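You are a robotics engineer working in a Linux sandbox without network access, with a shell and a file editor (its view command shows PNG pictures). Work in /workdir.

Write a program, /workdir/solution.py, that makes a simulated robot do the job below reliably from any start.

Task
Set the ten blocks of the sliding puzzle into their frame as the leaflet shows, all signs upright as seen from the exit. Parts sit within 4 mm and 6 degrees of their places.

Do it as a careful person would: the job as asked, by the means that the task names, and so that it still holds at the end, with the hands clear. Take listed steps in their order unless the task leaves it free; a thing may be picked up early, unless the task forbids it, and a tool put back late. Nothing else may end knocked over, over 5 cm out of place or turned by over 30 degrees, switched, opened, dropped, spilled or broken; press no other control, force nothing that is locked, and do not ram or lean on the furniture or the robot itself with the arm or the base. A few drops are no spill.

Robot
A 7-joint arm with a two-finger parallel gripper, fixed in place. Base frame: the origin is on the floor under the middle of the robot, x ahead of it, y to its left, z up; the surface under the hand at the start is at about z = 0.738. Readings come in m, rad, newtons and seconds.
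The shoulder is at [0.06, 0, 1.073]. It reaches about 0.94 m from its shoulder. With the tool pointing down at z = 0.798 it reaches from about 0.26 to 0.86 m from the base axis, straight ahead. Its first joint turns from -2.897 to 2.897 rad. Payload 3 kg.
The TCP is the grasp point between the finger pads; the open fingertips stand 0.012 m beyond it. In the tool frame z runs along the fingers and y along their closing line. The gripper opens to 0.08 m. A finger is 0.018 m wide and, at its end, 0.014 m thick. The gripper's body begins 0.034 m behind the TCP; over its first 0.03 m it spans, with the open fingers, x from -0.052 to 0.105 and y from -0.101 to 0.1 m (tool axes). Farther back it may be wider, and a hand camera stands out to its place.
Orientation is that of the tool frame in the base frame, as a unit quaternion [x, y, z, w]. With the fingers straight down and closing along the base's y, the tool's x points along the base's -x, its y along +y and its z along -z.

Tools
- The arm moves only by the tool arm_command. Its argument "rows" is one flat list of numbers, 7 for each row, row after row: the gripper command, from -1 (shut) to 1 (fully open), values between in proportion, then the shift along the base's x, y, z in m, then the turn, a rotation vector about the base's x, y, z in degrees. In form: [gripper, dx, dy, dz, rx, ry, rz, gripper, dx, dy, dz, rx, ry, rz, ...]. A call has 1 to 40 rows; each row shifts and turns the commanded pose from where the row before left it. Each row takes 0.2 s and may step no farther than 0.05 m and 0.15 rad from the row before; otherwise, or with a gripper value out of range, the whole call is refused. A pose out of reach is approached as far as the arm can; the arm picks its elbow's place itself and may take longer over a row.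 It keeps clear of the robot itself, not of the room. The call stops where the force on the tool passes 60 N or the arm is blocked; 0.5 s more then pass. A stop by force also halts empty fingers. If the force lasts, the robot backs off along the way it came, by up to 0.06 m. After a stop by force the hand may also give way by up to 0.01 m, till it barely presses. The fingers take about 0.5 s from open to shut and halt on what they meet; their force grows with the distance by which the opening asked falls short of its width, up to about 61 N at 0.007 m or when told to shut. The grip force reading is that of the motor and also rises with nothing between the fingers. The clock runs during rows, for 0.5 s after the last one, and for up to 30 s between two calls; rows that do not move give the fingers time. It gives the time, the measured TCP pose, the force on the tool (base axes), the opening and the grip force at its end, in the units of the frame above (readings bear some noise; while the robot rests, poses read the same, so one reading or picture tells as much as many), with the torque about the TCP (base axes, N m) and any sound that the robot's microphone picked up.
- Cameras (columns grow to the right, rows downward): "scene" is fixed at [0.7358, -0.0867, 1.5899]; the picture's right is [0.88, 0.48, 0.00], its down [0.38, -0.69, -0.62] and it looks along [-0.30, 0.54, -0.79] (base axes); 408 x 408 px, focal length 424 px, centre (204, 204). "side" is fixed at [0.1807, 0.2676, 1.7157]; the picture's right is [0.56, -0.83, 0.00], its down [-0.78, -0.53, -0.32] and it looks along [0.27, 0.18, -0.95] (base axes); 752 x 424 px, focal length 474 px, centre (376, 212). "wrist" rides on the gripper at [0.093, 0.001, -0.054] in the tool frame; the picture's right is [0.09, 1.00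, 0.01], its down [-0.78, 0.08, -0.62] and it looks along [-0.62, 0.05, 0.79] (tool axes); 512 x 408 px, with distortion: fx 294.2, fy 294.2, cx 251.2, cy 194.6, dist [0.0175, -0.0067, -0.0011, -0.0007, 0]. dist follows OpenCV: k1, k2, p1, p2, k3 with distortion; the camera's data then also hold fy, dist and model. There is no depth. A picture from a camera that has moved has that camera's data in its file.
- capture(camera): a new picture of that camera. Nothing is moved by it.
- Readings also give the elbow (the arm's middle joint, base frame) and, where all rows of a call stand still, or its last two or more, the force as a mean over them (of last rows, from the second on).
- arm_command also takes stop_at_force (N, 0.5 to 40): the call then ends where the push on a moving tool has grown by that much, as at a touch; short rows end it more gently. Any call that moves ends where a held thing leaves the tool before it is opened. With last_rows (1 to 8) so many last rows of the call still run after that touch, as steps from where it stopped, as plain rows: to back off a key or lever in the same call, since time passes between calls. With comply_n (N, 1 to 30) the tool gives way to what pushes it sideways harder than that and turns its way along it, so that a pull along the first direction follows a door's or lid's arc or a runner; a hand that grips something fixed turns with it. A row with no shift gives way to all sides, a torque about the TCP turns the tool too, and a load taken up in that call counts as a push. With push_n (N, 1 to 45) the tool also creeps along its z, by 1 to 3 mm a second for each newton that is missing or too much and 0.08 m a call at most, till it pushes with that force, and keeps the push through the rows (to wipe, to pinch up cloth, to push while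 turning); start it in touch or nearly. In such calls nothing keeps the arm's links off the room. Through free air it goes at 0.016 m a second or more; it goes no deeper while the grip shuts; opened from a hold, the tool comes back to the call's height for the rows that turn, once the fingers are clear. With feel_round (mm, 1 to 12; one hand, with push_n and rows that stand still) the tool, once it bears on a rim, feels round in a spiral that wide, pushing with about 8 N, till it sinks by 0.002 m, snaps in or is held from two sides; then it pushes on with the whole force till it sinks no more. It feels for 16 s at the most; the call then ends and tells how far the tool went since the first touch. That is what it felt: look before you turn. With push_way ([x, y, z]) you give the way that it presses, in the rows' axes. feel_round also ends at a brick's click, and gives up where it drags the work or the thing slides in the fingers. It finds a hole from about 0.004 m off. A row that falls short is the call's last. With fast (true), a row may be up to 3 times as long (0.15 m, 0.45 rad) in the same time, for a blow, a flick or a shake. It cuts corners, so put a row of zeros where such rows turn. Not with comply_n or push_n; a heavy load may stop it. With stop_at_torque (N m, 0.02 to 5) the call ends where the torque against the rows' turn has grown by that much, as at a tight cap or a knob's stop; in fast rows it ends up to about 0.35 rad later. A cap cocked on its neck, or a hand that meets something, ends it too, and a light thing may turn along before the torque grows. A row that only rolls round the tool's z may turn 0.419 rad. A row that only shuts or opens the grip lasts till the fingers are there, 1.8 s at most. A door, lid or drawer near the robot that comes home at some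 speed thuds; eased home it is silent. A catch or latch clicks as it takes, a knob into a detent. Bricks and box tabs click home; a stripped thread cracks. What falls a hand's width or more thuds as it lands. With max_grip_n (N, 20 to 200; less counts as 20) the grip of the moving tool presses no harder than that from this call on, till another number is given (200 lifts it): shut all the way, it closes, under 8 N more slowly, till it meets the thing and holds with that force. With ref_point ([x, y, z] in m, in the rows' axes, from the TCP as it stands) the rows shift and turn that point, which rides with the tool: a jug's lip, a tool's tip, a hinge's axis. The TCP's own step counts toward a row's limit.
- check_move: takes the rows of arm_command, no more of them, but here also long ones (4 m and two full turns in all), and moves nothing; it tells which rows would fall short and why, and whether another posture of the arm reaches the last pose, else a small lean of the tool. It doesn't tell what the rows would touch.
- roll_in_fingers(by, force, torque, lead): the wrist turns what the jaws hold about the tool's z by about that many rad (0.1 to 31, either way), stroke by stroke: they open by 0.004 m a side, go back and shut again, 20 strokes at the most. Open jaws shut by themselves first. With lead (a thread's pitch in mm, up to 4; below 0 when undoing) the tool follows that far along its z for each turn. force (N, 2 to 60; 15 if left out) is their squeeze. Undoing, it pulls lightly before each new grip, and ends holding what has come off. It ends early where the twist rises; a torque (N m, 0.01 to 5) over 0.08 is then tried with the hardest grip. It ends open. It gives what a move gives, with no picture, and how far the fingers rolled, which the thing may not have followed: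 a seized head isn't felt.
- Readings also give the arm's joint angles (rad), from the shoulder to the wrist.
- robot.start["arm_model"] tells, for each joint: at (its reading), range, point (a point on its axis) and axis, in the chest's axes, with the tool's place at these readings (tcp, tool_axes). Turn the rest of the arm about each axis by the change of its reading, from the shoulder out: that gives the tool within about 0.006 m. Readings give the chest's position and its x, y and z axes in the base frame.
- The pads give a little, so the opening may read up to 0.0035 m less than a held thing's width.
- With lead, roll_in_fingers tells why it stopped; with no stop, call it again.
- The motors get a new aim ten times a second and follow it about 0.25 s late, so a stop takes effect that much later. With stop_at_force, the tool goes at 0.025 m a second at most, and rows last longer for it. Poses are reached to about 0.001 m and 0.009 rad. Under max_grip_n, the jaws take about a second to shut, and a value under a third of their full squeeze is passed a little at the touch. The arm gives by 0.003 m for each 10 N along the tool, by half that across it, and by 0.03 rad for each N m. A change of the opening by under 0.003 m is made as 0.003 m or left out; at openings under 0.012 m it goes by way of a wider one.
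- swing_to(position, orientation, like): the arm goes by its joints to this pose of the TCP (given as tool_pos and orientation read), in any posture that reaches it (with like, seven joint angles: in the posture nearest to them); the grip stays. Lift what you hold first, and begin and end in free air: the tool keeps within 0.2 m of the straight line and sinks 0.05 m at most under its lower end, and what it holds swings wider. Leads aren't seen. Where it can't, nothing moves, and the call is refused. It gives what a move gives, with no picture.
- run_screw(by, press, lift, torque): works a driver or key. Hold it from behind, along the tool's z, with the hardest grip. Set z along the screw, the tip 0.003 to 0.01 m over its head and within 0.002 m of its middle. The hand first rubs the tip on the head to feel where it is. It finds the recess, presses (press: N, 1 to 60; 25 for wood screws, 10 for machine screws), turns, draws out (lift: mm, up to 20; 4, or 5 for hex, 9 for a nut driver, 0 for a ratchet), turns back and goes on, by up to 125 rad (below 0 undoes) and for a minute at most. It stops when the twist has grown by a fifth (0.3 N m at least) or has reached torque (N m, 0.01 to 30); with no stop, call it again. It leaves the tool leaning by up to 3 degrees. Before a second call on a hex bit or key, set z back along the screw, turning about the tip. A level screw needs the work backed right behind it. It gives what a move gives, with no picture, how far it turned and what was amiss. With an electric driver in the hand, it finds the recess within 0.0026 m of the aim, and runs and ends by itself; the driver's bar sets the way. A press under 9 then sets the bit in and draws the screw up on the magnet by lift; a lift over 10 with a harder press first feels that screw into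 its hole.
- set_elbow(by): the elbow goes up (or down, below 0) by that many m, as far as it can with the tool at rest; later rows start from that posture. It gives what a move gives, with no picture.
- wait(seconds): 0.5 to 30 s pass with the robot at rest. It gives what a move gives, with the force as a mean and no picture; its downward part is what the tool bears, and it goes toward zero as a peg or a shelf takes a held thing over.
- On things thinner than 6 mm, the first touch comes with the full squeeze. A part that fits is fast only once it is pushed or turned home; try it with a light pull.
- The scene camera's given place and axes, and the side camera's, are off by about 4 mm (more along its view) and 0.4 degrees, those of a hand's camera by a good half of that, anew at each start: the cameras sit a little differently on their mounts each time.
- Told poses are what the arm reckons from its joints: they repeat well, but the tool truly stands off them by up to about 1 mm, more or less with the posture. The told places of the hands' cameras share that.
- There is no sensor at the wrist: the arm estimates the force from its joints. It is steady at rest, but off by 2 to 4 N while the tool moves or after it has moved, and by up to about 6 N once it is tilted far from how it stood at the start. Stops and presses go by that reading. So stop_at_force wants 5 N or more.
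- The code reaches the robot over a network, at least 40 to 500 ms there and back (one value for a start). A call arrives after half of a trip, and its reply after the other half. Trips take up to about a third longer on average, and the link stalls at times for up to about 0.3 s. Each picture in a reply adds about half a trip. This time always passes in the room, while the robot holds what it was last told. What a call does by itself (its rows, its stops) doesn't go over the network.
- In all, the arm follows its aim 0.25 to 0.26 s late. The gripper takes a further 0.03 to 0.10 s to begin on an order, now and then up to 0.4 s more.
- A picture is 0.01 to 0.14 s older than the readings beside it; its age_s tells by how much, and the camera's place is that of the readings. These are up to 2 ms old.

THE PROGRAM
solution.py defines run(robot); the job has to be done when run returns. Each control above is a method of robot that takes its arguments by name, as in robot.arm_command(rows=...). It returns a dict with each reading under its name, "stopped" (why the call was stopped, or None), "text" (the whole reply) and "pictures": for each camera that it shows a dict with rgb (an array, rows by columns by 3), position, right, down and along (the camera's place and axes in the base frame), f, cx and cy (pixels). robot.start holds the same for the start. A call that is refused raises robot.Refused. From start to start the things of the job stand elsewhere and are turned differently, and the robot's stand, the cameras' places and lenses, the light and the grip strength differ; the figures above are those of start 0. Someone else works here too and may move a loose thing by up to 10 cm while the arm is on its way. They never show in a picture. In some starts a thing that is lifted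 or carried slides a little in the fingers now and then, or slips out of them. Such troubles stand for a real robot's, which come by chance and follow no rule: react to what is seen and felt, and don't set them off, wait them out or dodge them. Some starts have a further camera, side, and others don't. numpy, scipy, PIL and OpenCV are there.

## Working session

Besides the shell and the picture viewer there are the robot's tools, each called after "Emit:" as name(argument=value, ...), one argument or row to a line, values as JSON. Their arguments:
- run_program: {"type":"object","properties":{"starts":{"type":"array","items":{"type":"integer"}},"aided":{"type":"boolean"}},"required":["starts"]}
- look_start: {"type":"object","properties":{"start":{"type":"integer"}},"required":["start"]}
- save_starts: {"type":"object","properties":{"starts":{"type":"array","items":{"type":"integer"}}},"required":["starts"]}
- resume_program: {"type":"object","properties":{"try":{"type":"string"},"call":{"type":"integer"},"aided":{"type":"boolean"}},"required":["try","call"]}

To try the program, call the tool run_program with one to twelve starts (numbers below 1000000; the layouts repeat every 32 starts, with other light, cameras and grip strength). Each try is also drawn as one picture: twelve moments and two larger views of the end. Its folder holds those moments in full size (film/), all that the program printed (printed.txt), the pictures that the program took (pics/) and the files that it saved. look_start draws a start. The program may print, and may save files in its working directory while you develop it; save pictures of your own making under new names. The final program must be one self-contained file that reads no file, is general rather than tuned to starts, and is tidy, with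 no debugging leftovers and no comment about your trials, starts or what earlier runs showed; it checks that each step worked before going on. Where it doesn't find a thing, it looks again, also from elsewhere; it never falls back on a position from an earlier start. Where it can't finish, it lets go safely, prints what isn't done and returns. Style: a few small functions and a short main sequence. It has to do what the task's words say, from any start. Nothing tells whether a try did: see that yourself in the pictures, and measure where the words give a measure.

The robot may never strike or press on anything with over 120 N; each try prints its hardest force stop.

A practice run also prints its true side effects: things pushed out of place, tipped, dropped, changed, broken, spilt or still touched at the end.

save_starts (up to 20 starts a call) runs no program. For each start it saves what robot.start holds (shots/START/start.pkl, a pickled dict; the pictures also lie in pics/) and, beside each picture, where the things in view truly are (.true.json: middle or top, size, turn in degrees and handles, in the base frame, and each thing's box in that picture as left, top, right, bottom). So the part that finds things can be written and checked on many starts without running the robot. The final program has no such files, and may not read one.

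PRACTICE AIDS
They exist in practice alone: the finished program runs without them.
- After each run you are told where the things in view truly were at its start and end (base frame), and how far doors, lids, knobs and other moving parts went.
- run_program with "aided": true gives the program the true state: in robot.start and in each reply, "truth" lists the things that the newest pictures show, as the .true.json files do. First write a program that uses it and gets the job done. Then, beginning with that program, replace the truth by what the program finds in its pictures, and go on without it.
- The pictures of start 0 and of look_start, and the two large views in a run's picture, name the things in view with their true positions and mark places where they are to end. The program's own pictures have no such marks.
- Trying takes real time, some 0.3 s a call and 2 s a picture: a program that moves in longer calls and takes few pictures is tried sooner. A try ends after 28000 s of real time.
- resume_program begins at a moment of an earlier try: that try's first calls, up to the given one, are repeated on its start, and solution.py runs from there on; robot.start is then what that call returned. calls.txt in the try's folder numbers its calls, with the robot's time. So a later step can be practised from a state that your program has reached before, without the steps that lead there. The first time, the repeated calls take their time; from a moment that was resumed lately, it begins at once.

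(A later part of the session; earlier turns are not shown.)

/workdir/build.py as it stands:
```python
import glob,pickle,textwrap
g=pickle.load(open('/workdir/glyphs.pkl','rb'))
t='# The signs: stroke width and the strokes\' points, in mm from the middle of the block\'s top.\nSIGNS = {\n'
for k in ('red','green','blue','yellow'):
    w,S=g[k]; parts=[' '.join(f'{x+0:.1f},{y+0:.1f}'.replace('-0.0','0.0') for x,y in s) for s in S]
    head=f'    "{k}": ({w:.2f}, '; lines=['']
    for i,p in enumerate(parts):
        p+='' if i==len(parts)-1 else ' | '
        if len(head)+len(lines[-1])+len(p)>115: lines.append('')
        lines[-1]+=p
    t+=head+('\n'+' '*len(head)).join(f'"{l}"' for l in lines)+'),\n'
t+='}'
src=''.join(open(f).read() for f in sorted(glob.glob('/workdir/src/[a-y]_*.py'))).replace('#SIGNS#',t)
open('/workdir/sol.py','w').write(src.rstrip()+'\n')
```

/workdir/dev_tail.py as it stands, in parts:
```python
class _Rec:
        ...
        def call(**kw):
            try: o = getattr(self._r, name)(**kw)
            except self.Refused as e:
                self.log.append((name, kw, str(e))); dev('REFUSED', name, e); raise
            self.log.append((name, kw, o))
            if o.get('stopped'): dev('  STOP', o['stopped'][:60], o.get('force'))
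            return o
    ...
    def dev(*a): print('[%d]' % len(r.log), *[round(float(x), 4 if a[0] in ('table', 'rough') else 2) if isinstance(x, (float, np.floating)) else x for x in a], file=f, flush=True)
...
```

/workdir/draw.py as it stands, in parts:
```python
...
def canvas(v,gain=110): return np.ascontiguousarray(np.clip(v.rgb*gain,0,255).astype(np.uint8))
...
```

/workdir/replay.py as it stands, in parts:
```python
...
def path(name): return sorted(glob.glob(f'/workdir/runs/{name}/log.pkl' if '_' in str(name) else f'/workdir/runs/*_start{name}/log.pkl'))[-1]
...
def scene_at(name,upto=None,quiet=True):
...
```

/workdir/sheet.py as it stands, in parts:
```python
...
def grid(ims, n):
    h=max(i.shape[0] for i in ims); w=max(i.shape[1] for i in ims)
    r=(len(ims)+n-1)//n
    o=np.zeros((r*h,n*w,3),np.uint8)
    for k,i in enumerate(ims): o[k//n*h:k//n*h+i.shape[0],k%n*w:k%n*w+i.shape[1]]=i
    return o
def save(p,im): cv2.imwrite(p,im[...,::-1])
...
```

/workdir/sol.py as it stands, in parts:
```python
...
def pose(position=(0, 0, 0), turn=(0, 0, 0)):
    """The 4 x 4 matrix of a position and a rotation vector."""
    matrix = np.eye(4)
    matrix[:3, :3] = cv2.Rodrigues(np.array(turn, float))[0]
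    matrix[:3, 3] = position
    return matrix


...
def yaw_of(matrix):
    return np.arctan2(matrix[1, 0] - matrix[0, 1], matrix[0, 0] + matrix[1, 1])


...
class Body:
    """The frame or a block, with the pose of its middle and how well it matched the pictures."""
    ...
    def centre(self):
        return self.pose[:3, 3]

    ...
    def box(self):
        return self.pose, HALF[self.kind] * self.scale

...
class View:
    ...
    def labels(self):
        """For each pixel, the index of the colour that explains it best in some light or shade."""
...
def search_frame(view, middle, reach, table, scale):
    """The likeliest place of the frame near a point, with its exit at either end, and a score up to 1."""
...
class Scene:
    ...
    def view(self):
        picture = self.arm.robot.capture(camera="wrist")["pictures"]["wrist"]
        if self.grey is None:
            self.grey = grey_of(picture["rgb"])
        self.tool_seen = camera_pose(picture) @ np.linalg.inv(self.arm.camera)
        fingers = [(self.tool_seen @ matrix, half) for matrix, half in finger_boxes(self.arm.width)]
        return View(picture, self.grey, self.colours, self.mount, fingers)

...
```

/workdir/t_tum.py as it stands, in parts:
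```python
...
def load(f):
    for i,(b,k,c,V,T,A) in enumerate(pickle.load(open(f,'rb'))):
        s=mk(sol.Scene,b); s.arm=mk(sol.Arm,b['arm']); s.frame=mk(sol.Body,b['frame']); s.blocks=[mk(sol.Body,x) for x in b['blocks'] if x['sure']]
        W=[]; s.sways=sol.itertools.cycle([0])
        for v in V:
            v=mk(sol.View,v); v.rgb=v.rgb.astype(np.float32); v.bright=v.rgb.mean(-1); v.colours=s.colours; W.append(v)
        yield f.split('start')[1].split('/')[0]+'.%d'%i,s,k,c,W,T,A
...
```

```bash
cd /workdir && cat src/h_main.py; cat dev_tail.py replay.py; ls runs/022_start115 | head -20; ls runs/022_start115/pics | head -60
```

```text
# ---------------------------------------------------------------- handling the blocks

def check_hold(scene):
    """Make sure that the block is still between the fingers."""
    scene.last_had = scene.arm.tool[:3, 3]
    width = np.abs(scene.held.pose[1, :3]) @ scene.held.box[1] * 2
    if scene.arm.width < 0.4 * width or "left the tool" in (scene.arm.reading["stopped"] or ""):
        kind, scene.held = scene.held.kind, None
        raise Mishap(f"the {kind} block slipped out of the fingers")


def confirm(scene, block):
    """Look at a block and its surroundings once more, from just above."""
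    view = scene.view()
    seen = fit(block, [view], freedom(2 * MM, yaw=0.05), scene.screens(block))
    notice(scene, view)
    dev("  confirm", ((seen.centre - block.centre) * 1000).round(1), seen.sign_match, seen.outline_match)  #DEV
    if seen.outline_match < 0.7 and seen.sign_match < GOOD_SIGN:
        scene.blocks = [other for other in scene.blocks if other is not block]
        raise Mishap(f"the {block.kind} block is not where it was")
    scene.blocks = [other for other in scene.blocks if box_distance(seen.box, other.centre) > 0] + [seen]
    return seen


def grasp(scene, body, grip):
    """Lower the fingers round a body, and shut them on it."""
    arm, tool = scene.arm, body.pose @ grip.pose
    if finger_room(scene, tool, grip.opening, body) < 0:
        raise Mishap(f"there is no room for the fingers beside the {body.name}")
    arm.opening = grip.opening
    if not arm.feel([shifted(tool, UP * 0.025), tool], 4 * MM):
        raise Mishap(f"the fingers met something at the {body.name}")
    arm.set_fingers(0)
    if abs(arm.width - grip.width) > 0.35 * grip.width:
        raise Mishap(f"the fingers missed the {body.name}")


def pick(scene, move):
    """Take a block, see how it sits in the fingers and lift it."""
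    travel(scene, shifted(move.body.pose @ move.grip.pose, UP * CARRY))
    scene.last_had = move.body.centre
    block = confirm(scene, move.body)
    scene.blocks.remove(block)
    grasp(scene, block, move.grip)
    seen = fit(block, [scene.view()], freedom(2 * MM, scale=0.005), scene.solids())
    planned = replace(block, pose=scene.tool_seen @ np.linalg.inv(move.grip.pose))
    scene.hold(seen if max(seen.outline_match, seen.sign_match) > 0.7 else planned)
    dev("  in hand", (scene.held.centre - np.linalg.inv(move.grip.pose)[:3, 3]).round(4) * 1000, scene.held.scale / scene.frame.scale, scene.held.sign_match, scene.held.outline_match, "w", (scene.arm.width - move.grip.width) * 1000)  #DEV
    scene.arm.follow([shifted(scene.arm.aim, UP * CARRY)], 0.012)
    check_hold(scene)


def measure_hold(scene, view):
    """See how the held block sits now. It can slide along the pads and swing between them."""
    expected, across = scene.carried(scene.tool_seen), np.abs(scene.held.pose[1, :3]).round()

    def play(slide, swing):
        return np.r_[0.2 * MM * across + slide * (1 - across), swing * across, 0]

    block = fit(expected, [view], play(0.5 * MM, 0.005), (), (3, 1.5, 1))
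    if block.outline_match < 0.85 or norm(block.centre - expected.centre) > 0.8 * MM:
        guesses = [replace(expected, pose=shifted(expected.pose, -UP * sunk * MM)) for sunk in (1, 4, 7)]
        slid = max((fit(guess, [view], play(2 * MM, 0.05), (), (4, 3, 1.5, 1, 1)) for guess in guesses),
                   key=lambda seen: seen.match)
        block = slid if slid.match > block.match - 0.05 else block
    dev("  slid", expected.local(block.centre).round(4) * 1000, (turn_between(expected.pose, block.pose) / DEG).round(1), block.sign_match, block.outline_match)  #DEV
    sure = max(block.outline_match, block.sign_match) > 0.8
    scene.hold(replace(block if sure else expected, sure=sure))


def carry(scene, goal):
    """Bring the held block over the goal and look at both. Gives the view."""
    height = scene.table + CARRY + DANGLE * (not scene.held.sure) - box_corners((goal, scene.held.box[1]))[:, 2].min()
    try:
        travel(scene, shifted(scene.tool_for(goal), UP * height))
    finally:
        check_hold(scene)
    view = scene.view()
    measure_hold(scene, view)
    return view


def let_go(scene):
    """Open the fingers a little, draw them away and look at what they have left."""
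    arm = scene.arm
    block = replace(scene.carried(arm.tool), scale=scene.frame.scale, sure=False)
    height = scene.table + (FLOOR * scene.over_frame(block.centre) + BLOCK_HEIGHT / 2) * block.scale
    arm.set_fingers(arm.width + RELEASE)
    scene.held = None
    scene.blocks.append(replace(block, pose=level_pose(*block.centre[:2], height, yaw_of(block.pose))))
    look_back(scene)


def look_back(scene):
    """Lift the empty hand and see what lies under it."""
    rise(scene)
    scene.arm.set_fingers(WIDEST)
    view = scene.view()
    if not frame_in_place(scene, view):
        raise Mishap("the frame is not where it was")
    notice(scene, view)
    dev("  placed", [(unapply(scene.slot_pose(s), b.centre)[:2] * 1000).round(1).tolist() for s in SLOTS for b in [scene.block_in(s, (0.014, 0.5))] if b], scene.missing())  #DEV


def way_in(scene, slot, drop):
    """Offsets from the slot, in the frame's axes, that lead a block in and shove its neighbours into line."""
    _, x, y = slot
    side, scale = np.sign(x), scene.frame.scale
    over_blocks, over_rim = BLOCK_HEIGHT * scale + 3 * MM, (RIM - FLOOR) * scale + 3 * MM
    low = max(drop, 2 * MM)
    if abs(x) > 1:
        back = 1.2 * MM if y < -1.5 else -3 * MM
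        way = [(3 * MM * side, -3 * MM, over_blocks), (3 * MM * side, -3 * MM, over_rim),
               (-1.2 * MM * side, back, over_rim), (-1.2 * MM * side, back, low)]
        home = 0.7 * MM * side
    else:
        outline = surface_points([(scene.slot_pose(slot) @ pose((0, -3 * MM, 5 * MM)), scene.held.box[1])], 0.005)
        across = max(np.arange(-2.5, 2.6, 0.1) * MM, key=lambda across: min(
            scene.clearance(outline + across * scene.frame.pose[:3, 0]), 3 * MM) - 0.01 * abs(across)) if side else 0
        way = [(across, -3 * MM, over_blocks), (across, -3 * MM, low)]
        home = 1.1 * MM * side if side < 0 else across
    return [*way, (home, 0.5 * MM, low), (home, 0.5 * MM, max(drop, 0.3 * MM))]


def release_height(scene, place):
    """How far above a place the held block has to be let go for the fingers to stay clear of its neighbours."""
    for drop in np.arange(0, 10, 0.5) * MM:
        tool = shifted(scene.tool_for(place), UP * drop)
        if (finger_room(scene, tool, scene.arm.width + RELEASE, None) > MM
                and scene.clearance(scene.arm.bulk(tool)) > 2 * MM):
            return drop
    raise Mishap(f"the {scene.held.kind} block sits badly in the fingers")


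def ease_in(scene, slot, aside):
    """Lower the held block into its slot. Tells whether it went in."""
    place = scene.slot_pose(slot)
    offsets = way_in(scene, slot, release_height(scene, place))
    dev("  way", (np.array(offsets)[[0, -1]] * 1000).round(1).tolist())  #DEV
    scene.arm.feel([scene.tool_for(place @ pose(np.add(offset, (aside, 0, 0)))) for offset in offsets])
    check_hold(scene)
    return unapply(place, scene.carried(scene.arm.tool).centre)[2] < max(offsets[-1][2] + 2 * MM, 5 * MM)


def insert(scene, slot):
    """Set the held block into its slot. Where it meets something, look again and aim a little to one side."""
    for aside in (0, 0, 0.8 * MM, -0.8 * MM):
        view = carry(scene, scene.slot_pose(slot))
        if not scene.held.sure:
            raise Mishap(f"the {slot[0]} block has shifted in the fingers")
        if frame_in_place(scene, view) and ease_in(scene, slot, aside):
            scene.pushes = [other for other in scene.pushes if other != slot]
            return let_go(scene)
        dev("RELOOK")  #DEV
        rise(scene)
        look_at_frame(scene)
    raise Mishap(f"the {slot[0]} block does not go in")


def set_down(scene, goal):
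    """Set the held block down on the table."""
    carry(scene, goal)
    scene.arm.feel([shifted(scene.tool_for(goal), UP * 0.3 * MM)], 3 * MM)
    check_hold(scene)
    let_go(scene)


def push_home(scene, slot, start, end):
    """Push a block the last bit into its slot with the shut fingers."""
    scene.pushes.append(slot)
    scene.arm.set_fingers(0)
    travel(scene, shifted(start, UP * (CARRY - FLOOR)))
    if not scene.arm.feel([start], 4 * MM):
        raise Mishap(f"the fingers met something beside the {slot[0]} block")
    scene.arm.feel([end, start])
    scene.block_in(slot, NEARLY).sure = False
    look_back(scene)


def draw_block(scene, move):
    """Press lightly on a block with the shut fingers and draw it along."""
    arm, start = scene.arm, move.body.pose @ move.grip.pose
    travel(scene, shifted(start, UP * (CARRY - BLOCK_HEIGHT)))
    block = confirm(scene, move.body)
    arm.set_fingers(0)
    if arm.feel([shifted(start, -UP * 6 * MM)], MM, 6):
        raise Mishap(f"the fingers missed the {block.name}")
    arm.follow([shifted(arm.aim, (move.goal - move.body.pose)[:3, 3])], 3 * MM, push_n=8)
    block.pose, block.sure = move.goal, False
    look_back(scene)


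def slide_frame(scene, move):
    """Take the frame by a rail and draw it along the table."""
    look_at_frame(scene)
    if norm(scene.frame.centre - move.body.centre) > 3 * MM:
        raise Mishap("the frame is not where it was")
    travel(scene, shifted(scene.frame.pose @ move.grip.pose, UP * CARRY))
    grasp(scene, scene.frame, move.grip)
    scene.arm.feel([move.goal @ move.grip.pose], 4 * MM, 15)
    scene.arm.set_fingers(scene.arm.width + RELEASE)
    drawn = (scene.arm.tool - scene.frame.pose @ move.grip.pose)[:3, 3] * (1, 1, 0)
    scene.move_frame(replace(scene.frame, pose=shifted(scene.frame.pose, drawn)))
    rise(scene)
    scene.arm.set_fingers(WIDEST)
    look_at_frame(scene)


def work_on(scene, slot):
    """Make one move towards filling a slot."""
    move = plan_move(scene, slot)
    dev(slot, "direct" if move.slot else "ASIDE " + move.body.kind, "cost %.1f tilt %.0f depth %.0f" % (move.cost, -np.degrees(np.arcsin((move.body.pose @ move.grip.pose)[2, 0])), move.grip.depth * 1000), move.body.centre.round(3))  #DEV
    try:
        if move.body is scene.frame:
            slide_frame(scene, move)
        elif not move.grip.width:
            draw_block(scene, move)
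        elif move.slot:
            pick(scene, move)
            insert(scene, slot)
        else:
            pick(scene, move)
            set_down(scene, move.goal)
    except Mishap:
        scene.setbacks.append((move.goal if scene.held else move.body.pose) @ move.grip.pose)
        raise


def free_hand(scene):
    """Get the hand clear and empty, setting what it holds down at a free place."""
    arm = scene.arm
    if not scene.held and arm.opening < arm.width - 3 * MM:
        arm.set_fingers(arm.width + RELEASE)
    rise(scene)
    if scene.held:
        check_hold(scene)
        move = plan_set_aside(scene, scene.carried(arm.aim), [Grip(scene.tool_for(np.eye(4)), arm.width, 0, 0)])
        if move:
            set_down(scene, move.goal)
        else:
            lower_and_release(scene)
    arm.set_fingers(WIDEST)


def lower_and_release(scene):
    """Lower the held block straight down till it is borne, and let go of it there."""
    scene.arm.feel([shifted(scene.arm.aim, UP * (scene.table + 0.014 - scene.arm.aim[2, 3]))], 4 * MM)
    let_go(scene)


# ---------------------------------------------------------------- the job

def next_step(scene):
    """Do what is to be done next. Tells whether there was anything."""
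    if any(scene.block_in(slot, NEARLY) and not scene.block_in(slot, SNUG) for slot in SLOTS):
        dev("LOOK")  #DEV
        look_at_frame(scene)
    take_stock(scene)
    push = next(filter(None, (plan_push(scene, slot) for slot in SLOTS)), None)
    if push:
        dev("PUSH", push[0])  #DEV
        push_home(scene, *push)
    elif scene.open_slots():
        work_on(scene, scene.open_slots()[0])
    else:
        return False
    return True


def assemble(scene):
    """Fill the slots in the leaflet's order, till a last look from above finds nothing more to do."""
    for _ in range(50):
        if not next_step(scene):
            look_at_frame(scene)
            if not next_step(scene):
                return


def resume(scene):
    """Go on after a setback, with an empty hand and a new look at the frame and at what has tumbled."""
    free_hand(scene)
    for block in scene.blocks:
        block.sure &= resting(scene, block)
    look_at_frame(scene)
    assemble(scene)


def succeeds(step, *arguments):
    """Do a step and tell whether it went through; else say what went wrong."""
    try:
        step(*arguments)
    except (Mishap, ValueError, IndexError, cv2.error) as trouble:
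        print(f"Setback: {trouble}.")
        dev("MISHAP", trouble if isinstance(trouble, Mishap) else __import__("traceback").format_exc())  #DEV
        return False
    return True


def surveyed_scene(arm):
    """The scene; where a survey fails, another is made from other angles."""
    for turn in (0, 25, -25):
        scene = Scene(arm)
        if succeeds(survey, scene, turn):
            break
    return scene


def finish(scene):
    """Leave the hand empty and clear, and tell how far the job has got."""
    if not succeeds(free_hand, scene) and scene.held:
        succeeds(lower_and_release, scene)
    left = [f"{kind} block at ({x}, {y})" for kind, x, y in scene.open_slots()]
    print(f"Not done: {', '.join(left)}." if left else "All ten blocks are in their places.")


def run(robot):
    scene = surveyed_scene(Arm(robot))
    if scene.frame and scene.frame.sure:
        for step in [assemble] + [resume] * RETRIES:
            if succeeds(step, scene):
                break
    finish(scene)


class _Rec:
    def __init__(self, robot):
        self._r = robot; self.start = robot.start; self.Refused = robot.Refused; self.log = []
    def __getattr__(self, name):
        def call(**kw):
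            try: o = getattr(self._r, name)(**kw)
            except self.Refused as e:
                self.log.append((name, kw, str(e))); dev('REFUSED', name, e); raise
            self.log.append((name, kw, o))
            if o.get('stopped'): dev('  STOP', o['stopped'][:60], o.get('force'))
            return o
        return call

_run = run
def run(robot):
    import pickle, time, traceback
    global dev
    r = _Rec(robot); t = time.process_time(); f = open('dev.txt', 'w')
    def dev(*a): print('[%d]' % len(r.log), *[round(float(x), 4 if a[0] in ('table', 'rough') else 2) if isinstance(x, (float, np.floating)) else x for x in a], file=f, flush=True)
    try: _run(r)
    except Exception: dev(traceback.format_exc()); print(traceback.format_exc()[-300:])
    dev('calls', len(r.log), 'cpu %.0f' % (time.process_time() - t))
    pickle.dump((dict(robot.start), r.log), open('log.pkl', 'wb'))
import pickle,sys,glob,numpy as np
class End(BaseException): pass
def path(name): return sorted(glob.glob(f'/workdir/runs/{name}/log.pkl' if '_' in str(name) else f'/workdir/runs/*_start{name}/log.pkl'))[-1]
class Replay:
    """Feeds logged replies back; check_move is answered from the log where it lines up."""
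    class Refused(Exception): pass
    def __init__(self,name,upto=None):
        self.start,self.all=pickle.load(open(path(name),'rb')); self.log=[]; self.upto=upto or len(self.all)
    def __getattr__(self,name):
        def call(**kw):
            while True:
                if len(self.log)>=self.upto: raise End
                n,k,o=self.all[len(self.log)]
                if n==name: break
                if name=='check_move': return {}
                if n!='check_move': print('replay diverged at',len(self.log),n,name); raise End
                self.log.append((n,k,o))
            self.log.append((n,k,o))
            if isinstance(o,str): raise self.Refused(o)
            return o
        return call
def scene_at(name,upto=None,quiet=True):
    import sol,io,contextlib
    S=[]; init=sol.Scene.__init__
    def hook(self,arm): init(self,arm); S.append(self)
    sol.Scene.__init__=hook; r=Replay(name,upto); sol.dev=lambda *a: print('[%d]'%len(r.log),*[round(float(x),3) if isinstance(x,(float,np.floating)) else x for x in a])
    try:
        with contextlib.redirect_stdout(io.StringIO() if quiet else sys.stdout): sol.run(r)
    except End: pass
    sol.Scene.__init__=init
    return S[0],r
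if __name__=='__main__': scene_at(sys.argv[1],int(sys.argv[2]) if len(sys.argv)>2 else None,False)
calls.txt
dev.txt
film
film.png
log.pkl
pics
printed.txt
solution.py
000_scene.json
000_scene.png
000_side.json
000_side.png
000_wrist.json
000_wrist.png
001_scene.json
001_scene.png
005_wrist.json
005_wrist.png
008_wrist.json
008_wrist.png
012_wrist.json
012_wrist.png
016_wrist.json
016_wrist.png
019_wrist.json
019_wrist.png
022_wrist.json
022_wrist.png
026_wrist.json
026_wrist.png
029_wrist.json
029_wrist.png
033_wrist.json
033_wrist.png
037_wrist.json
037_wrist.png
040_wrist.json
040_wrist.png
044_wrist.json
044_wrist.png
047_wrist.json
047_wrist.png
051_wrist.json
051_wrist.png
061_wrist.json
061_wrist.png
065_wrist.json
065_wrist.png
069_wrist.json
069_wrist.png
073_wrist.json
073_wrist.png
076_wrist.json
076_wrist.png
080_wrist.json
080_wrist.png
084_wrist.json
084_wrist.png
087_wrist.json
087_wrist.png
091_wrist.json
091_wrist.png
095_wrist.json
095_wrist.png
099_wrist.json
099_wrist.png
10002_wrist.json
10002_wrist.png
```

```bash
cd /workdir && ls -la runs/022_start115/log.pkl; cat sheet.py show.py tr.py chk.py | head -120; head -60 runs/022_start115/calls.txt | cut -c1-160; free -g
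```

```text
-rw-r--r-- 1 agent agent 764563089 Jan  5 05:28 runs/022_start115/log.pkl
import pickle, numpy as np, cv2, sys
def load(s): return pickle.load(open(f'shots/{s}/start.pkl','rb'))
def grid(ims, n):
    h=max(i.shape[0] for i in ims); w=max(i.shape[1] for i in ims)
    r=(len(ims)+n-1)//n
    o=np.zeros((r*h,n*w,3),np.uint8)
    for k,i in enumerate(ims): o[k//n*h:k//n*h+i.shape[0],k%n*w:k%n*w+i.shape[1]]=i
    return o
def save(p,im): cv2.imwrite(p,im[...,::-1])
if __name__=='__main__':
    for a in range(0,24,12):
        ims=[]
        for s in range(a,a+12):
            im=load(s)['pictures']['scene']['rgb'].copy()
            cv2.putText(im,str(s),(5,20),0,0.7,(255,255,0),2); ims.append(im)
        save(f'v/scene{a}.png',grid(ims,4))
    for s in range(24):
        d=load(s); print(s,d['tool_pos'],d['chest position'],{c:(p['rgb'].shape[:2],p['f'],p['position'].round(2).tolist()) for c,p in d['pictures'].items()})
"""show.py RUN call call ... : the wrist picture of each call with the scene as known just after it."""
import sys
from replay import *
from sheet import grid,save
import sol,draw,cv2
name=sys.argv[1]; want=[int(a) for a in sys.argv[2:]]; ims=[]; k=1.5 if len(want)<=4 else 1
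last={}; view=sol.Scene.view
def hook(self):
    v=view(self); last['v']=(len(self.arm.robot.log),v,self); return v
sol.Scene.view=hook
def flush():
    if 'v' in last:
        n,v,s=last.pop('v')
        if n in want:
            im=cv2.resize(draw.canvas(v,120),None,fx=k,fy=k,interpolation=cv2.INTER_CUBIC)
            if s.frame:
                for b in s.frame.solids()[1:]: draw.box(im,v,b,(0,255,255),k)
            for b in s.blocks: draw.box(im,v,b.box,(0,255,0) if b.sure else (255,0,255),k)
            if s.held: draw.box(im,v,s.carried(s.tool_seen).box,(255,255,0),k)
            for d in s.dish+s.glasses: draw.drum(im,v,d,(255,128,0),k)
            cv2.putText(im,str(n),(5,20),0,0.7,(255,255,0),2); ims.append(im)
ga=Replay.__getattr__
def g(self,n):
    f=ga(self,n)
    def c(**kw): flush(); return f(**kw)
    return c
Replay.__getattr__=g
scene_at(name,max(want)); flush(); save('v/a.png',grid(ims,2 if len(ims)<=4 else 3))
"""tr.py RUN from to: changes of the truth between captures."""
import sys,pickle,numpy as np
from replay import path
st,log=pickle.load(open(path(sys.argv[1]),'rb'))
a,b=(int(sys.argv[2]),int(sys.argv[3])) if len(sys.argv)>3 else (0,999)
seen=set()
for i,(n,k,o) in enumerate([(0,0,st)]+log):
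    if isinstance(o,dict) and o.get('truth') and (n=='capture' or i==0):
        new=[(t['name'].split()[1],*[round(x*1000) for x in t['centre']],t.get('yaw'),t.get('tilt')) for t in o['truth'] if 'block' in t['name'] or 'frame' in t['name']]
        new=[t for t in new if t not in seen]; seen|=set(new)
        if new and a<=i<=b: print(i,*[' '.join(map(str,t))+';' for t in new])
"""chk.py RUNPREFIX: per start, the end truth against the slots, with the notable log lines."""
import sys,glob,pickle,re,numpy as np
SL=[("red",0,1.5),("green",0,0),("blue",-1.5,1.5),("blue",1.5,1.5),("blue",-1.5,-.5),("blue",1.5,-.5),("yellow",-.5,-1),("yellow",.5,-1),("yellow",-1.5,-2),("yellow",1.5,-2)]
def judge(T):
    f=[t for t in T if 'frame' in t['name']]
    if not f: return 'no frame'
    f=f[0]; sc=f['size'][1]/.170; a=np.radians(f['yaw']); R=np.array([[np.cos(a),-np.sin(a)],[np.sin(a),np.cos(a)]]); D=[];Y=[]
    for k,x,y in SL:
        c=np.r_[f['centre'][:2]+R@[x,y]*.029*sc,f['centre'][2]+.011*sc]
        B=[t for t in T if k in t['name']]
        if not B: D.append(99);Y.append(99);continue
        b=min(B,key=lambda t:np.linalg.norm(t['centre']-c)); D.append(np.linalg.norm(b['centre']-c)*1e3); Y.append(max(abs((b['yaw']-f['yaw']+180)%360-180),b['tilt']))
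    return ('OK ' if max(D)<4 and max(Y)<6 else 'FAIL ')+'%.1fmm %.0fdeg'%(max(D),max(Y))
if __name__=='__main__':
  for d in sorted(glob.glob(f'runs/{sys.argv[1]}*'),key=lambda d:(d[:8],int(re.findall(r'start(\d+)',d)[0]))):
    try: st,log=pickle.load(open(d+'/log.pkl','rb'))
    except Exception as e: print(d,'no log'); continue
    O=[o for n,k,o in log if isinstance(o,dict)]; T=[o['truth'] for o in O if o.get('truth')]
    L=open(d+'/dev.txt').read().splitlines()
    print(d[5:],judge(T[-1]) if T else '-',L[-1].split('] ')[-1],'t %.0f'%max(o.get('time_s',0) for o in O),'aside',sum('ASIDE' in l for l in L))
    seen=False; ev=[]
    for l in L:
        if 'table' in l: seen=True
        if re.search('DROP|MISHAP|PUSH|examine|search|REFUSED|Error|RELOOK',l) or (seen and 'STOP' in l): ev.append(re.sub(r'stopped in row \d+: |MISHAP |the | block| \[[-\d. ,]+\]$|on tool changed.*|; .*| out of fingers','',l.replace('the ',''))[:70])
    if ev: print('    ',' '.join(ev)[:900])
1 0.1 s capture
2 1.9 s check_move
3 5.3 s arm_command
4 5.4 s capture
5 5.6 s check_move
6 7.6 s arm_command
7 7.7 s capture
8 7.8 s check_move
9 10.9 s arm_command
10 11.0 s capture
11 15.9 s check_move
12 18.7 s arm_command
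13 18.8 s capture
14 18.9 s check_move
15 21.1 s arm_command
16 21.2 s capture
17 21.3 s check_move
18 23.5 s arm_command
19 23.6 s capture
20 23.7 s check_move
21 25.7 s arm_command
22 25.8 s capture
23 25.9 s check_move
24 28.1 s arm_command
25 28.1 s capture
26 58.2 s check_move
27 60.2 s arm_command
28 60.3 s capture
29 60.8 s check_move
30 64.0 s arm_command
31 64.0 s capture
32 64.6 s check_move
33 67.8 s arm_command
34 67.9 s capture
35 68.4 s check_move
36 69.7 s arm_command
37 69.8 s capture
38 70.3 s check_move
39 73.7 s arm_command
40 73.8 s capture
41 74.2 s check_move
42 78.0 s arm_command
43 78.3 s capture
44 79.1 s check_move
45 84.9 s arm_command
46 87.3 s arm_command
47 95.2 s arm_command
48 96.2 s arm_command
49 96.5 s check_move
50 98.8 s arm_command
51 98.8 s capture
52 108.4 s check_move
53 109.6 s arm_command
54 109.7 s capture
55 118.1 s check_move
56 121.5 s arm_command
57 121.6 s capture
58 121.8 s check_move
59 126.3 s arm_command
60 126.4 s capture
               total        used        free      shared  buff/cache   available
Mem:               3           0           2           0           0           3
Swap:              0           0           0
```

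```bash
cd /workdir && python3 -c "
from PIL import Image, ImageDraw
ids=['005','008','012','016','019','022','026','029','033','037','040','044','047','051','061','065']
W=Image.new('RGB',(4*384,4*306))
for i,n in enumerate(ids):
    im=Image.open(f'runs/022_start115/pics/{n}_wrist.png').convert('RGB').resize((384,306)); ImageDraw.Draw(im).text((4,4),n,fill=(255,0,0)); W.paste(im,((i%4)*384,(i//4)*306))
W.save('v/a.png')"
```

```text
(no output)
```

View /workdir/v/a.png

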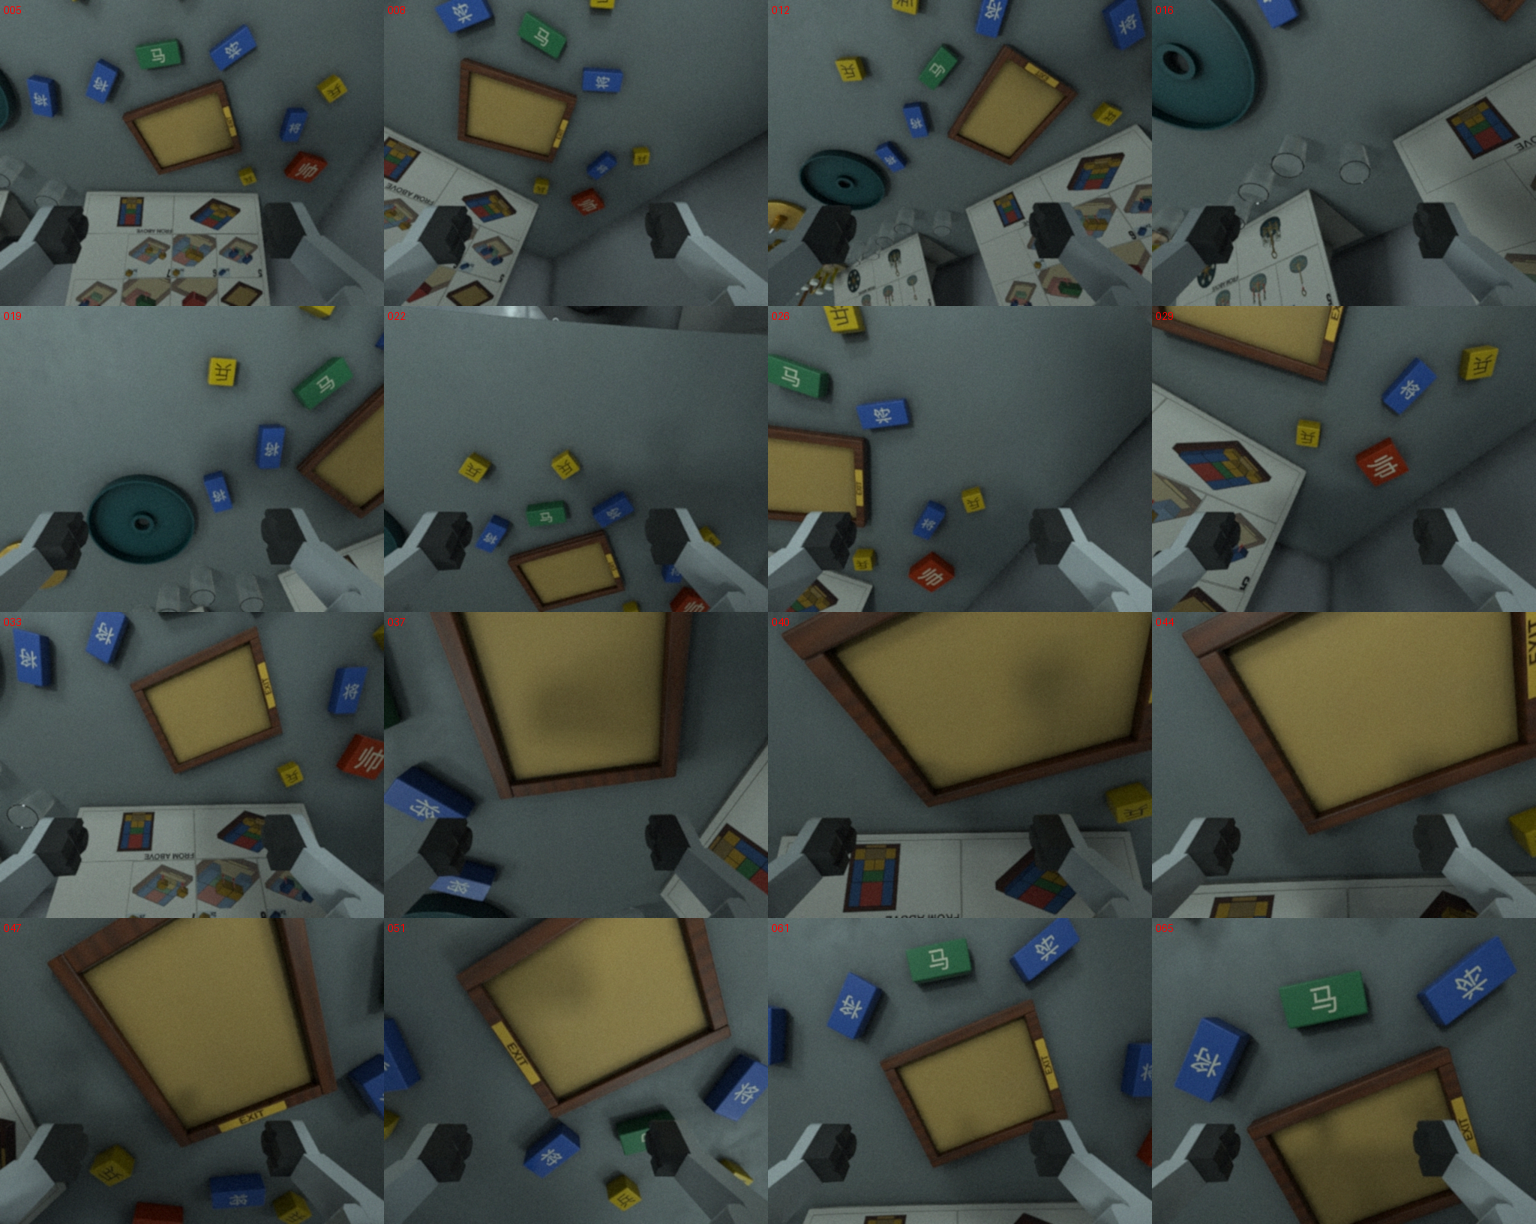

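```bash
cd /workdir && python3 - <<'E'
import pickle,os,glob
st,log=pickle.load(open('runs/022_start115/log.pkl','rb'))
pickle.dump((st,log[:130]),open('runs/022_start115/log.pkl','wb'))
for t in st['truth']: print(t['name'],t.get('centre'),t.get('size'),t.get('yaw'))
for f in glob.glob('runs/022_start115/pics/*'):
    if int(os.path.basename(f).split('_')[0])>200: os.remove(f)
E
export OMP_NUM_THREADS=1; python3 - <<'E'
from replay import *
import sol
s,r=scene_at('022_start115',51,False)
print(s.table,s.frame.scale,s.frame.centre,sol.yaw_of(s.frame.pose)/sol.DEG,s.frame.outline_match)
print(s.colours); print(s.dish,s.glasses); print(s.walls); print(s.leaflet)
print(s.mount)
E
```

```text
Traceback (most recent call last):
  File "<stdin>", line 2, in <module>
EOFError: Ran out of input
Traceback (most recent call last):
  File "<stdin>", line 3, in <module>
  File "/workdir/replay.py", line 26, in scene_at
    sol.Scene.__init__=hook; r=Replay(name,upto); sol.dev=lambda *a: print('[%d]'%len(r.log),*[round(float(x),3) if isinstance(x,(float,np.floating)) else x for x in a])
                               ~~~~~~^^^^^^^^^^^
  File "/workdir/replay.py", line 8, in __init__
    self.start,self.all=pickle.load(open(path(name),'rb')); self.log=[]; self.upto=upto or len(self.all)
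                        ~~~~~~~~~~~^^^^^^^^^^^^^^^^^^^^^^^
EOFError: Ran out of input
```

```bash
cd /workdir && rm runs/022_start115/log.pkl && python3 - <<'E'
import os,glob
for f in glob.glob('runs/022_start115/pics/*'):
    if int(os.path.basename(f).split('_')[0])>200: os.remove(f)
s=open('dev_tail.py').read()
s=s.replace("        def call(**kw):\n","        def call(**kw):\n            if len(self.log) >= _CAP: raise _Cap\n")
s=s.replace("class _Rec:","_CAP = 1300\nclass _Cap(BaseException): pass\nclass _Rec:")
s=s.replace("    except Exception: dev(","    except _Cap: dev('CAPPED Error'); print('CAPPED')\n    except Exception: dev(")
open('dev_tail.py','w').write(s)
E
cat mk.sh; sh mk.sh; echo "_CAP = 70" >> solution.py; df -h . | tail -1; cat runs/022_start115/pics/005_wrist.json | head -c 600; ls runs/022_start115/pics | grep true | head -3
```

```text
cd /workdir && python3 build.py && cat sol.py dev_tail.py > solution.py && python3 -c "import solution"
/dev/vda        252G  7.4G   74G  10% /
{"position": [0.0888, 0.4327, 1.1124], "right": [-0.9976, 0.0656, 0.0207], "down": [0.0643, 0.7835, 0.6181], "along": [0.0243, 0.6179, -0.7858], "f": 294.8, "cx": 256.9, "cy": 199.6, "fy": 296.1, "dist": [0.0147, 0.0087, -0.001, -0.0017, 0], "model": "radial", "age_s": 0.098}
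```

Emit:
run_program(
  starts=[115],
  aided=true,
)

```text
start 115: the program ran to its end; ended at 144 s after 70 calls; force stops 0; side effects: none; picture: runs/023_start115/film.png
truly, at the start (base frame, m): puzzle frame middle [0.108, 0.669, 0.757], turned -74.0 degrees; big red block middle [-0.143, 0.778, 0.758], turned 157.0 degrees; wide green block middle [0.136, 0.525, 0.758], turned -175.0 degrees; long blue block middle [0.233, 0.561, 0.758], turned -35.0 degrees; long blue block middle [0.027, 0.524, 0.758], turned -58.0 degrees; long blue block middle [-0.092, 0.666, 0.758], turned 176.0 degrees; long blue block middle [0.336, 0.579, 0.758], turned -19.0 degrees; small yellow block middle [0.232, 0.434, 0.758], turned -41.0 degrees; small yellow block middle [-0.02, 0.794, 0.758], turned 23.0 degrees; small yellow block middle [-0.142, 0.6, 0.758], turned 42.0 degrees; small yellow block middle [0.099, 0.437, 0.758], turned 32.0 degrees; drip dish middle [0.47, 0.551, 0.758], turned -50.0 degrees
truly, at the end (base frame, m): puzzle frame middle [0.108, 0.669, 0.757], turned -74.0 degrees; big red block middle [-0.143, 0.778, 0.758], turned 157.0 degrees; wide green block middle [0.136, 0.525, 0.758], turned -175.0 degrees; long blue block middle [0.233, 0.561, 0.758], turned -35.0 degrees; long blue block middle [0.027, 0.524, 0.758], turned -58.0 degrees; long blue block middle [-0.092, 0.666, 0.758], turned 176.0 degrees; long blue block middle [0.336, 0.579, 0.758], turned -19.0 degrees; small yellow block middle [0.232, 0.434, 0.758], turned -41.0 degrees; small yellow block middle [-0.02, 0.794, 0.758], turned 23.0 degrees; small yellow block middle [-0.142, 0.6, 0.758], turned 42.0 degrees; small yellow block middle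 [0.099, 0.437, 0.758], turned 32.0 degrees; leaflet middle [0.16, 0.933, 0.876], turned -6.0 degrees; drip dish middle [0.47, 0.551, 0.758], turned -50.0 degrees
CAPPED
```

```bash
cd /workdir && cat runs/023_start115/dev.txt; export OMP_NUM_THREADS=1; python3 - <<'E'
from replay import *
import sol
s,r=scene_at('023_start115',51,False)
print(s.table,s.frame.scale,s.frame.centre,sol.yaw_of(s.frame.pose)/sol.DEG,s.frame.outline_match)
print([t for t in r.start['truth'] if 'frame' in t['name']])
print(s.colours); print(s.dish,s.glasses); print(s.walls); print(s.leaflet)
print(s.mount)
E
```

```text
[25] rough 0.7554 0.8915 0.7831
[43] sightings [10]
[47]   STOP stopped in row 3: the force on the tool changed by as much a [-2.1, 0.3, 0.2]
[48] sightings [10]
[51] search ['red', 'green', 'blue', 'yellow']
[51] examine green [0.12  0.544 0.774]
[63] examine blue [0.065 0.529 0.774]
[70] CAPPED Error
[70] calls 70 cpu 164
[25] rough 0.755 0.892 0.783
[43] sightings [10]
[48] sightings [10]
[51] search ['red', 'green', 'blue', 'yellow']
[51] examine green [0.12  0.544 0.774]
0.7666301547941451 0.8825343614824569 [0.08108076 0.65987252 0.77457296] -163.69476080421708 0.6453488372093024
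[{'name': 'puzzle frame', 'centre': [0.108, 0.669, 0.757], 'size': [0.151, 0.183, 0.019], 'yaw': -74.0, 'tilt': 0, 'foot_top_z': [0.747, 0.767]}]
{'grey': (1.0, 1.0, 1.0), 'red': (1.1, 0.4, 0.38), 'green': (0.47, 0.8, 0.54), 'blue': (0.47, 0.7, 1.1), 'yellow': (1.35, 1.04, 0.42), 'floor': array([1.32290097, 1.02261963, 0.5944795 ]), 'frame': array([0.62998534, 0.45843884, 0.22157586]), 'dish': (0.27, 0.53, 0.6)}
[(np.float64(0.46463111380794175), np.float64(0.5473366790209127), np.float64(0.08909518416651456), np.float64(0.7773615676034257))] [(np.float64(0.4643811138079417), np.float64(0.7138366790209127), 0.029, np.float64(0.8203615676034257)), (np.float64(0.40938111380794173), np.float64(0.7850866790209127), 0.029, np.float64(0.8203615676034257)), (np.float64(0.5406311138079417), np.float64(0.7125866790209127), 0.029, np.float64(0.8203615676034257))]
[(array([[ 0.99305177,  0.11767826,  0.        , -0.77219683],
       [-0.11767826,  0.99305177,  0.        ,  0.74748809],
       [ 0.        ,  0.        ,  1.        ,  0.75536157],
       [ 0.        ,  0.        ,  0.        ,  1.        ]]), array([0.505, 2.   , 2.   ]))]
[(array([[ 0.99305177,  0.05645628, -0.10325145,  0.16241141],
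       [-0.11767826,  0.47641774, -0.87130819,  0.94390811],
       [ 0.        ,  0.8774046 ,  0.47975116,  0.8640869 ],
       [ 0.        ,  0.        ,  0.        ,  1.        ]]), array([0.20262111, 0.14578836, 0.04      ]))]
[[ 9.99982614e-01  9.26676025e-04  5.82342823e-03  6.84608652e-04]
 [-9.31132472e-04  9.99999276e-01  7.62597158e-04  4.93827139e-03]
 [-5.82271733e-03 -7.68006282e-04  9.99982753e-01 -7.50479523e-03]
 [ 0.00000000e+00  0.00000000e+00  0.00000000e+00  1.00000000e+00]]
```

```bash
cd /workdir && cat draw.py t_frame.py; export OMP_NUM_THREADS=1; python3 - <<'E'
from replay import *
import sol,draw,cv2
from sheet import grid,save
V=[]
lf=sol.locate_frame
def hook(scene,view,reach):
    last = scene.frame or sol.Body("frame", sol.pose(scene.middle))
    f,sc=sol.search_frame(view,last.centre,reach,scene.table,last.scale)
    lab=view.labels()
    o=lf(scene,view,reach)
    print('search',f.centre.round(3),round(sol.yaw_of(f.pose)/sol.DEG),round(sc,2),'->',o and (o.centre.round(3),round(sol.yaw_of(o.pose)/sol.DEG),o.scale,o.outline_match))
    pal=np.array([(128,128,128),(255,0,0),(0,255,0),(0,0,255),(255,255,0),(255,200,150),(100,50,0),(0,128,128)],np.uint8)
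    im=draw.canvas(view,120); draw.box(im,view,f.box,(255,0,255))
    if o: draw.box(im,view,o.box,(0,255,0))
    V.extend([im,pal[lab]])
    return o
sol.locate_frame=hook
s,r=scene_at('023_start115',44,False)
save('v/a.png',grid(V[:6],2))
E
```

```text
import numpy as np, cv2
from sol import *
def canvas(v,gain=110): return np.ascontiguousarray(np.clip(v.rgb*gain,0,255).astype(np.uint8))
def line(im,v,a,b,col,k=1):
    P=np.linspace(a,b,20); P=P[unapply(v.pose,P)[:,2]>0.02]
    if len(P)>1: cv2.polylines(im,[np.rint(((v.project(P)+.5)*k-.5)*8).astype(np.int32)],False,col,1,cv2.LINE_AA,3)
def box(im,v,b,col,k=1):
    C=box_corners(b)
    for i in range(8):
        for j in (1,2,4):
            if not i&j: line(im,v,C[i],C[i|j],col,k)
def drum(im,v,d,col,k=1):
    a=np.linspace(0,2*np.pi,30); P=np.c_[d[0]+d[2]*np.cos(a),d[1]+d[2]*np.sin(a),a*0+d[3]]
    cv2.polylines(im,[np.rint(((v.project(P)+.5)*k-.5)*8).astype(np.int32)],False,col,1,cv2.LINE_AA,3)
def wall(im,v,w,side,col,k=1): line(im,v,apply(w[0],(-side*.5,-.3,0)),apply(w[0],(-side*.5,.3,0)),col,k)
import time, numpy as np, pickle
from geo import logs
from sol import *
np.set_printoptions(suppress=True,precision=2,linewidth=200)
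CAL={}
for s,(log,mv,st) in logs().items():
    T=st['truth']; F=[t for t in T if 'frame' in t['name']][0]; z=F['foot_top_z'][0]; sc=(F['size'][0]+F['size'][1])/0.311
    grey=grey_of(log[0][1]['rgb'])
    def mk(l,mount=np.eye(4)):
        o=l[3]; tool=pose(o['tool_pos'],Rotation.from_quat(o['orientation']).as_rotvec())
        return View(l[1],grey,dict(COLOURS),mount,[(tool@m,h) for m,h in finger_boxes(o['gripper_width'])])
    boxes=[Body(t['name'].split()[1],level_pose(*t['centre'],t['yaw']*DEG),sc).box for t in T if 'block' in t['name']]
    t0=time.time()
    v=mk(log[0]); fr,score=search_frame(v,np.array(F['centre'])+.05,0.35,0.738,1.0)
    fr=fit(fr,[v],freedom(height=.01,scale=.05),boxes,(8,4,2,1))
    ev=exit_evidence(v,fr,boxes)
    if ev<0: fr=fr.changed([0,0,0,0,0,np.pi,0])
    print(s,round(score,2),round(ev,2),(fr.centre-F['centre'])*1000,yaw_of(fr.pose)/DEG-F['yaw'],fr.scale/sc,fr.outline_match,time.time()-t0)
    S=[]
    for l in log[4:9]:
        v=mk(l); f=fit(fr,[v],freedom(height=.01,lean=.005),boxes,(8,4,2,1)); S.append((v,f,boxes))
    m,b,w=calibrate_mount(S,fr,z+0.01*sc)
    print('   match',np.array([x[1].outline_match for x in S]),'mount',m[:3,3]*1000,turn_between(np.eye(4),m)/DEG,'err',(b.centre-F['centre'])*1000,round(b.scale/sc,4),round(w,2))
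    R=[]
    for l in log[4:9]:
        f=fit(b,[mk(l,m)],freedom(height=.002),boxes); R.append([*((f.centre-b.centre)*1000),(yaw_of(f.pose)-yaw_of(b.pose))/DEG])
    print('   ',np.array(R).T.round(2).tolist())
    CAL[s]=(m,b.pose,b.scale,grey)
pickle.dump(CAL,open('cal.pkl','wb'))
search [0.136 0.684 0.747] 15 0.67 -> None
search [0.133 0.684 0.747] 15 0.71 -> None
search [0.136 0.684 0.747] 15 0.66 -> None
search [0.211 0.849 0.747] 15 0.1 -> None
search [0.127 0.684 0.747] 15 0.64 -> (array([0.13 , 0.69 , 0.747]), -164, np.float64(0.9369577731450055), np.float64(0.9444444444444444))
[25] rough 0.755 0.892 0.783
search [0.134 0.676 0.763] 15 0.75 -> (array([0.137, 0.676, 0.763]), -164, np.float64(0.8917911829732158), np.float64(0.71900826446281))
search [0.134 0.676 0.763] 15 0.72 -> (array([0.135, 0.675, 0.763]), -164, np.float64(0.8943458068577664), np.float64(0.8871794871794871))
search [0.136 0.673 0.763] 15 0.7 -> (array([0.137, 0.674, 0.763]), 16, np.float64(0.887399578972353), np.float64(0.7407407407407407))
search [0.12  0.681 0.763] 105 0.67 -> None
search [0.086 0.663 0.763] 15 0.73 -> (array([0.082, 0.662, 0.763]), -164, np.float64(0.8911333011760544), np.float64(0.6453488372093024))
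search [0.084 0.662 0.763] 15 0.59 -> (array([0.08 , 0.661, 0.763]), -164, np.float64(0.8961292774917439), np.float64(0.88))
[43] sightings [10]
```

View /workdir/v/a.png

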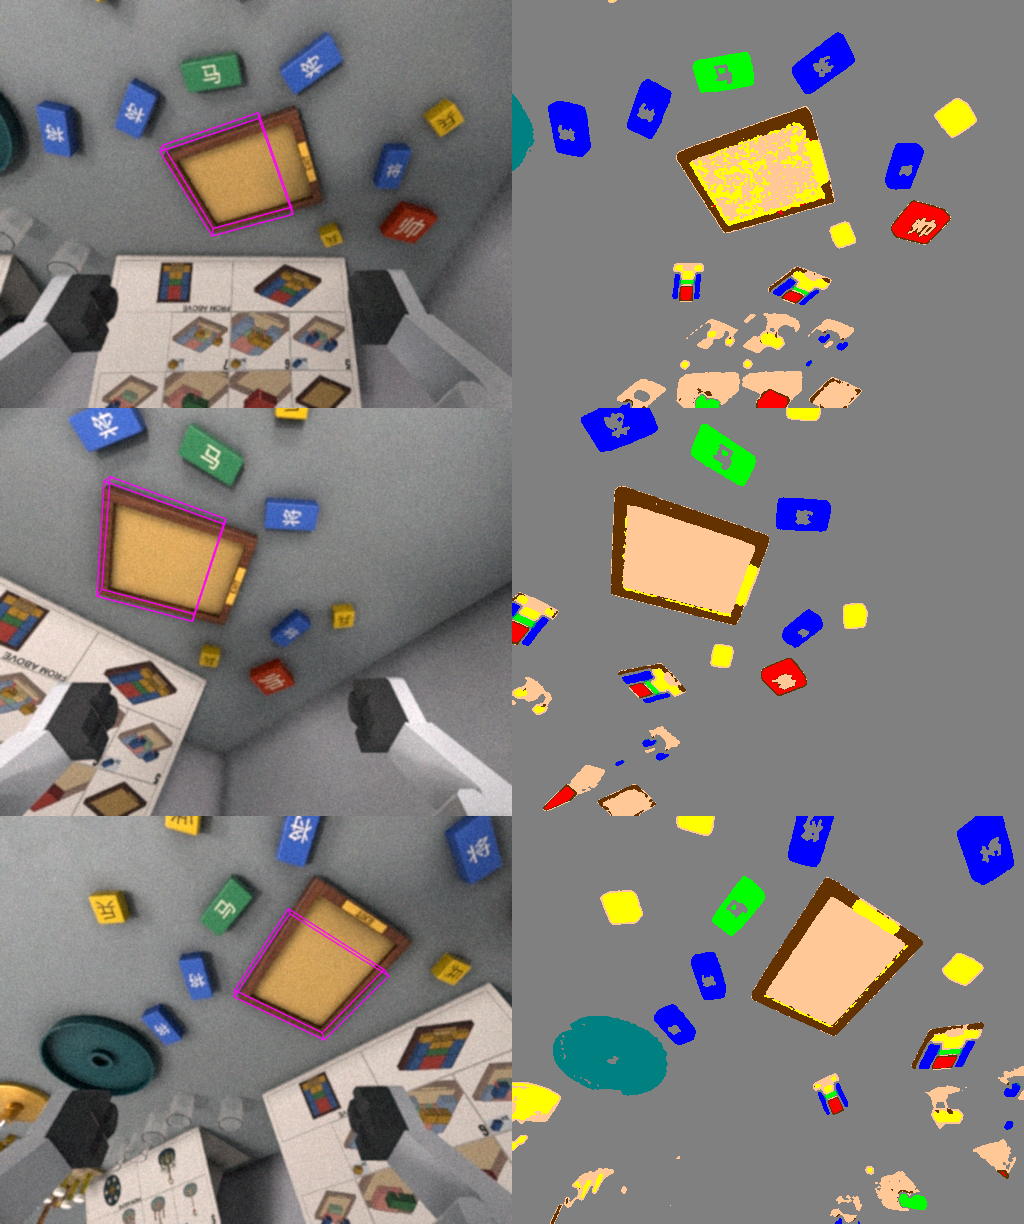

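```bash
cd /workdir && cat ed.py; python3 - <<'E'
import glob,json,numpy as np
S=[]
for f in glob.glob('shots/*/pics/*scene*.true.json'):
    T=json.load(open(f)); T=T if isinstance(T,list) else T.get('things',T)
    for t in T:
        if 'frame' in t['name']: S.append((round(t['size'][1]/.17,3),t['foot_top_z'][0]))
S=np.array(S); print(len(S),S.min(0),S.max(0),np.sort(S[:,0]))
E
ls runs | cut -c1-3 | sort | uniq -c; ls runs/*/log.pkl | wc -l
```

```text
import re
def sub(f,a,b):
    f='/workdir/src/'+f; s=open(f).read(); assert s.count(a)==1,(f,s.count(a),a); open(f,'w').write(s.replace(a,b))
def redef(f,name,new):
    """Replace a top-level function (with its decorators kept) by new text."""
    f='/workdir/src/'+f; s=open(f).read()
    a=re.search(r'^def %s\('%name,s,re.M).start(); m=re.search(r'\n\n\n(?=\S)',s[a:]); b=a+m.start() if m else len(s.rstrip('\n'))
    open(f,'w').write(s[:a]+new.strip('\n')+s[b:] if new.strip() else s[:a]+s[b+3:])
64 [0.924 0.731] [1.076 0.749] [0.924 0.924 0.924 0.924 0.924 0.924 0.924 0.924 0.929 0.929 0.929 0.929
 0.929 0.953 0.953 0.953 0.953 0.953 0.959 0.959 0.959 0.965 0.965 0.971
 0.971 0.971 0.971 0.971 0.976 0.976 0.976 0.988 0.988 0.988 0.988 0.988
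 0.988 0.994 0.994 0.994 1.    1.    1.    1.035 1.035 1.035 1.059 1.059
 1.065 1.065 1.065 1.065 1.065 1.065 1.071 1.071 1.071 1.071 1.071 1.076
 1.076 1.076 1.076 1.076]
      1 003
      1 004
      1 007
      1 008
      8 009
      1 010
      1 011
      6 012
      3 013
     12 014
     12 015
      6 016
     12 017
      8 018
      1 019
      1 020
     10 021
     12 022
      1 023
95
```

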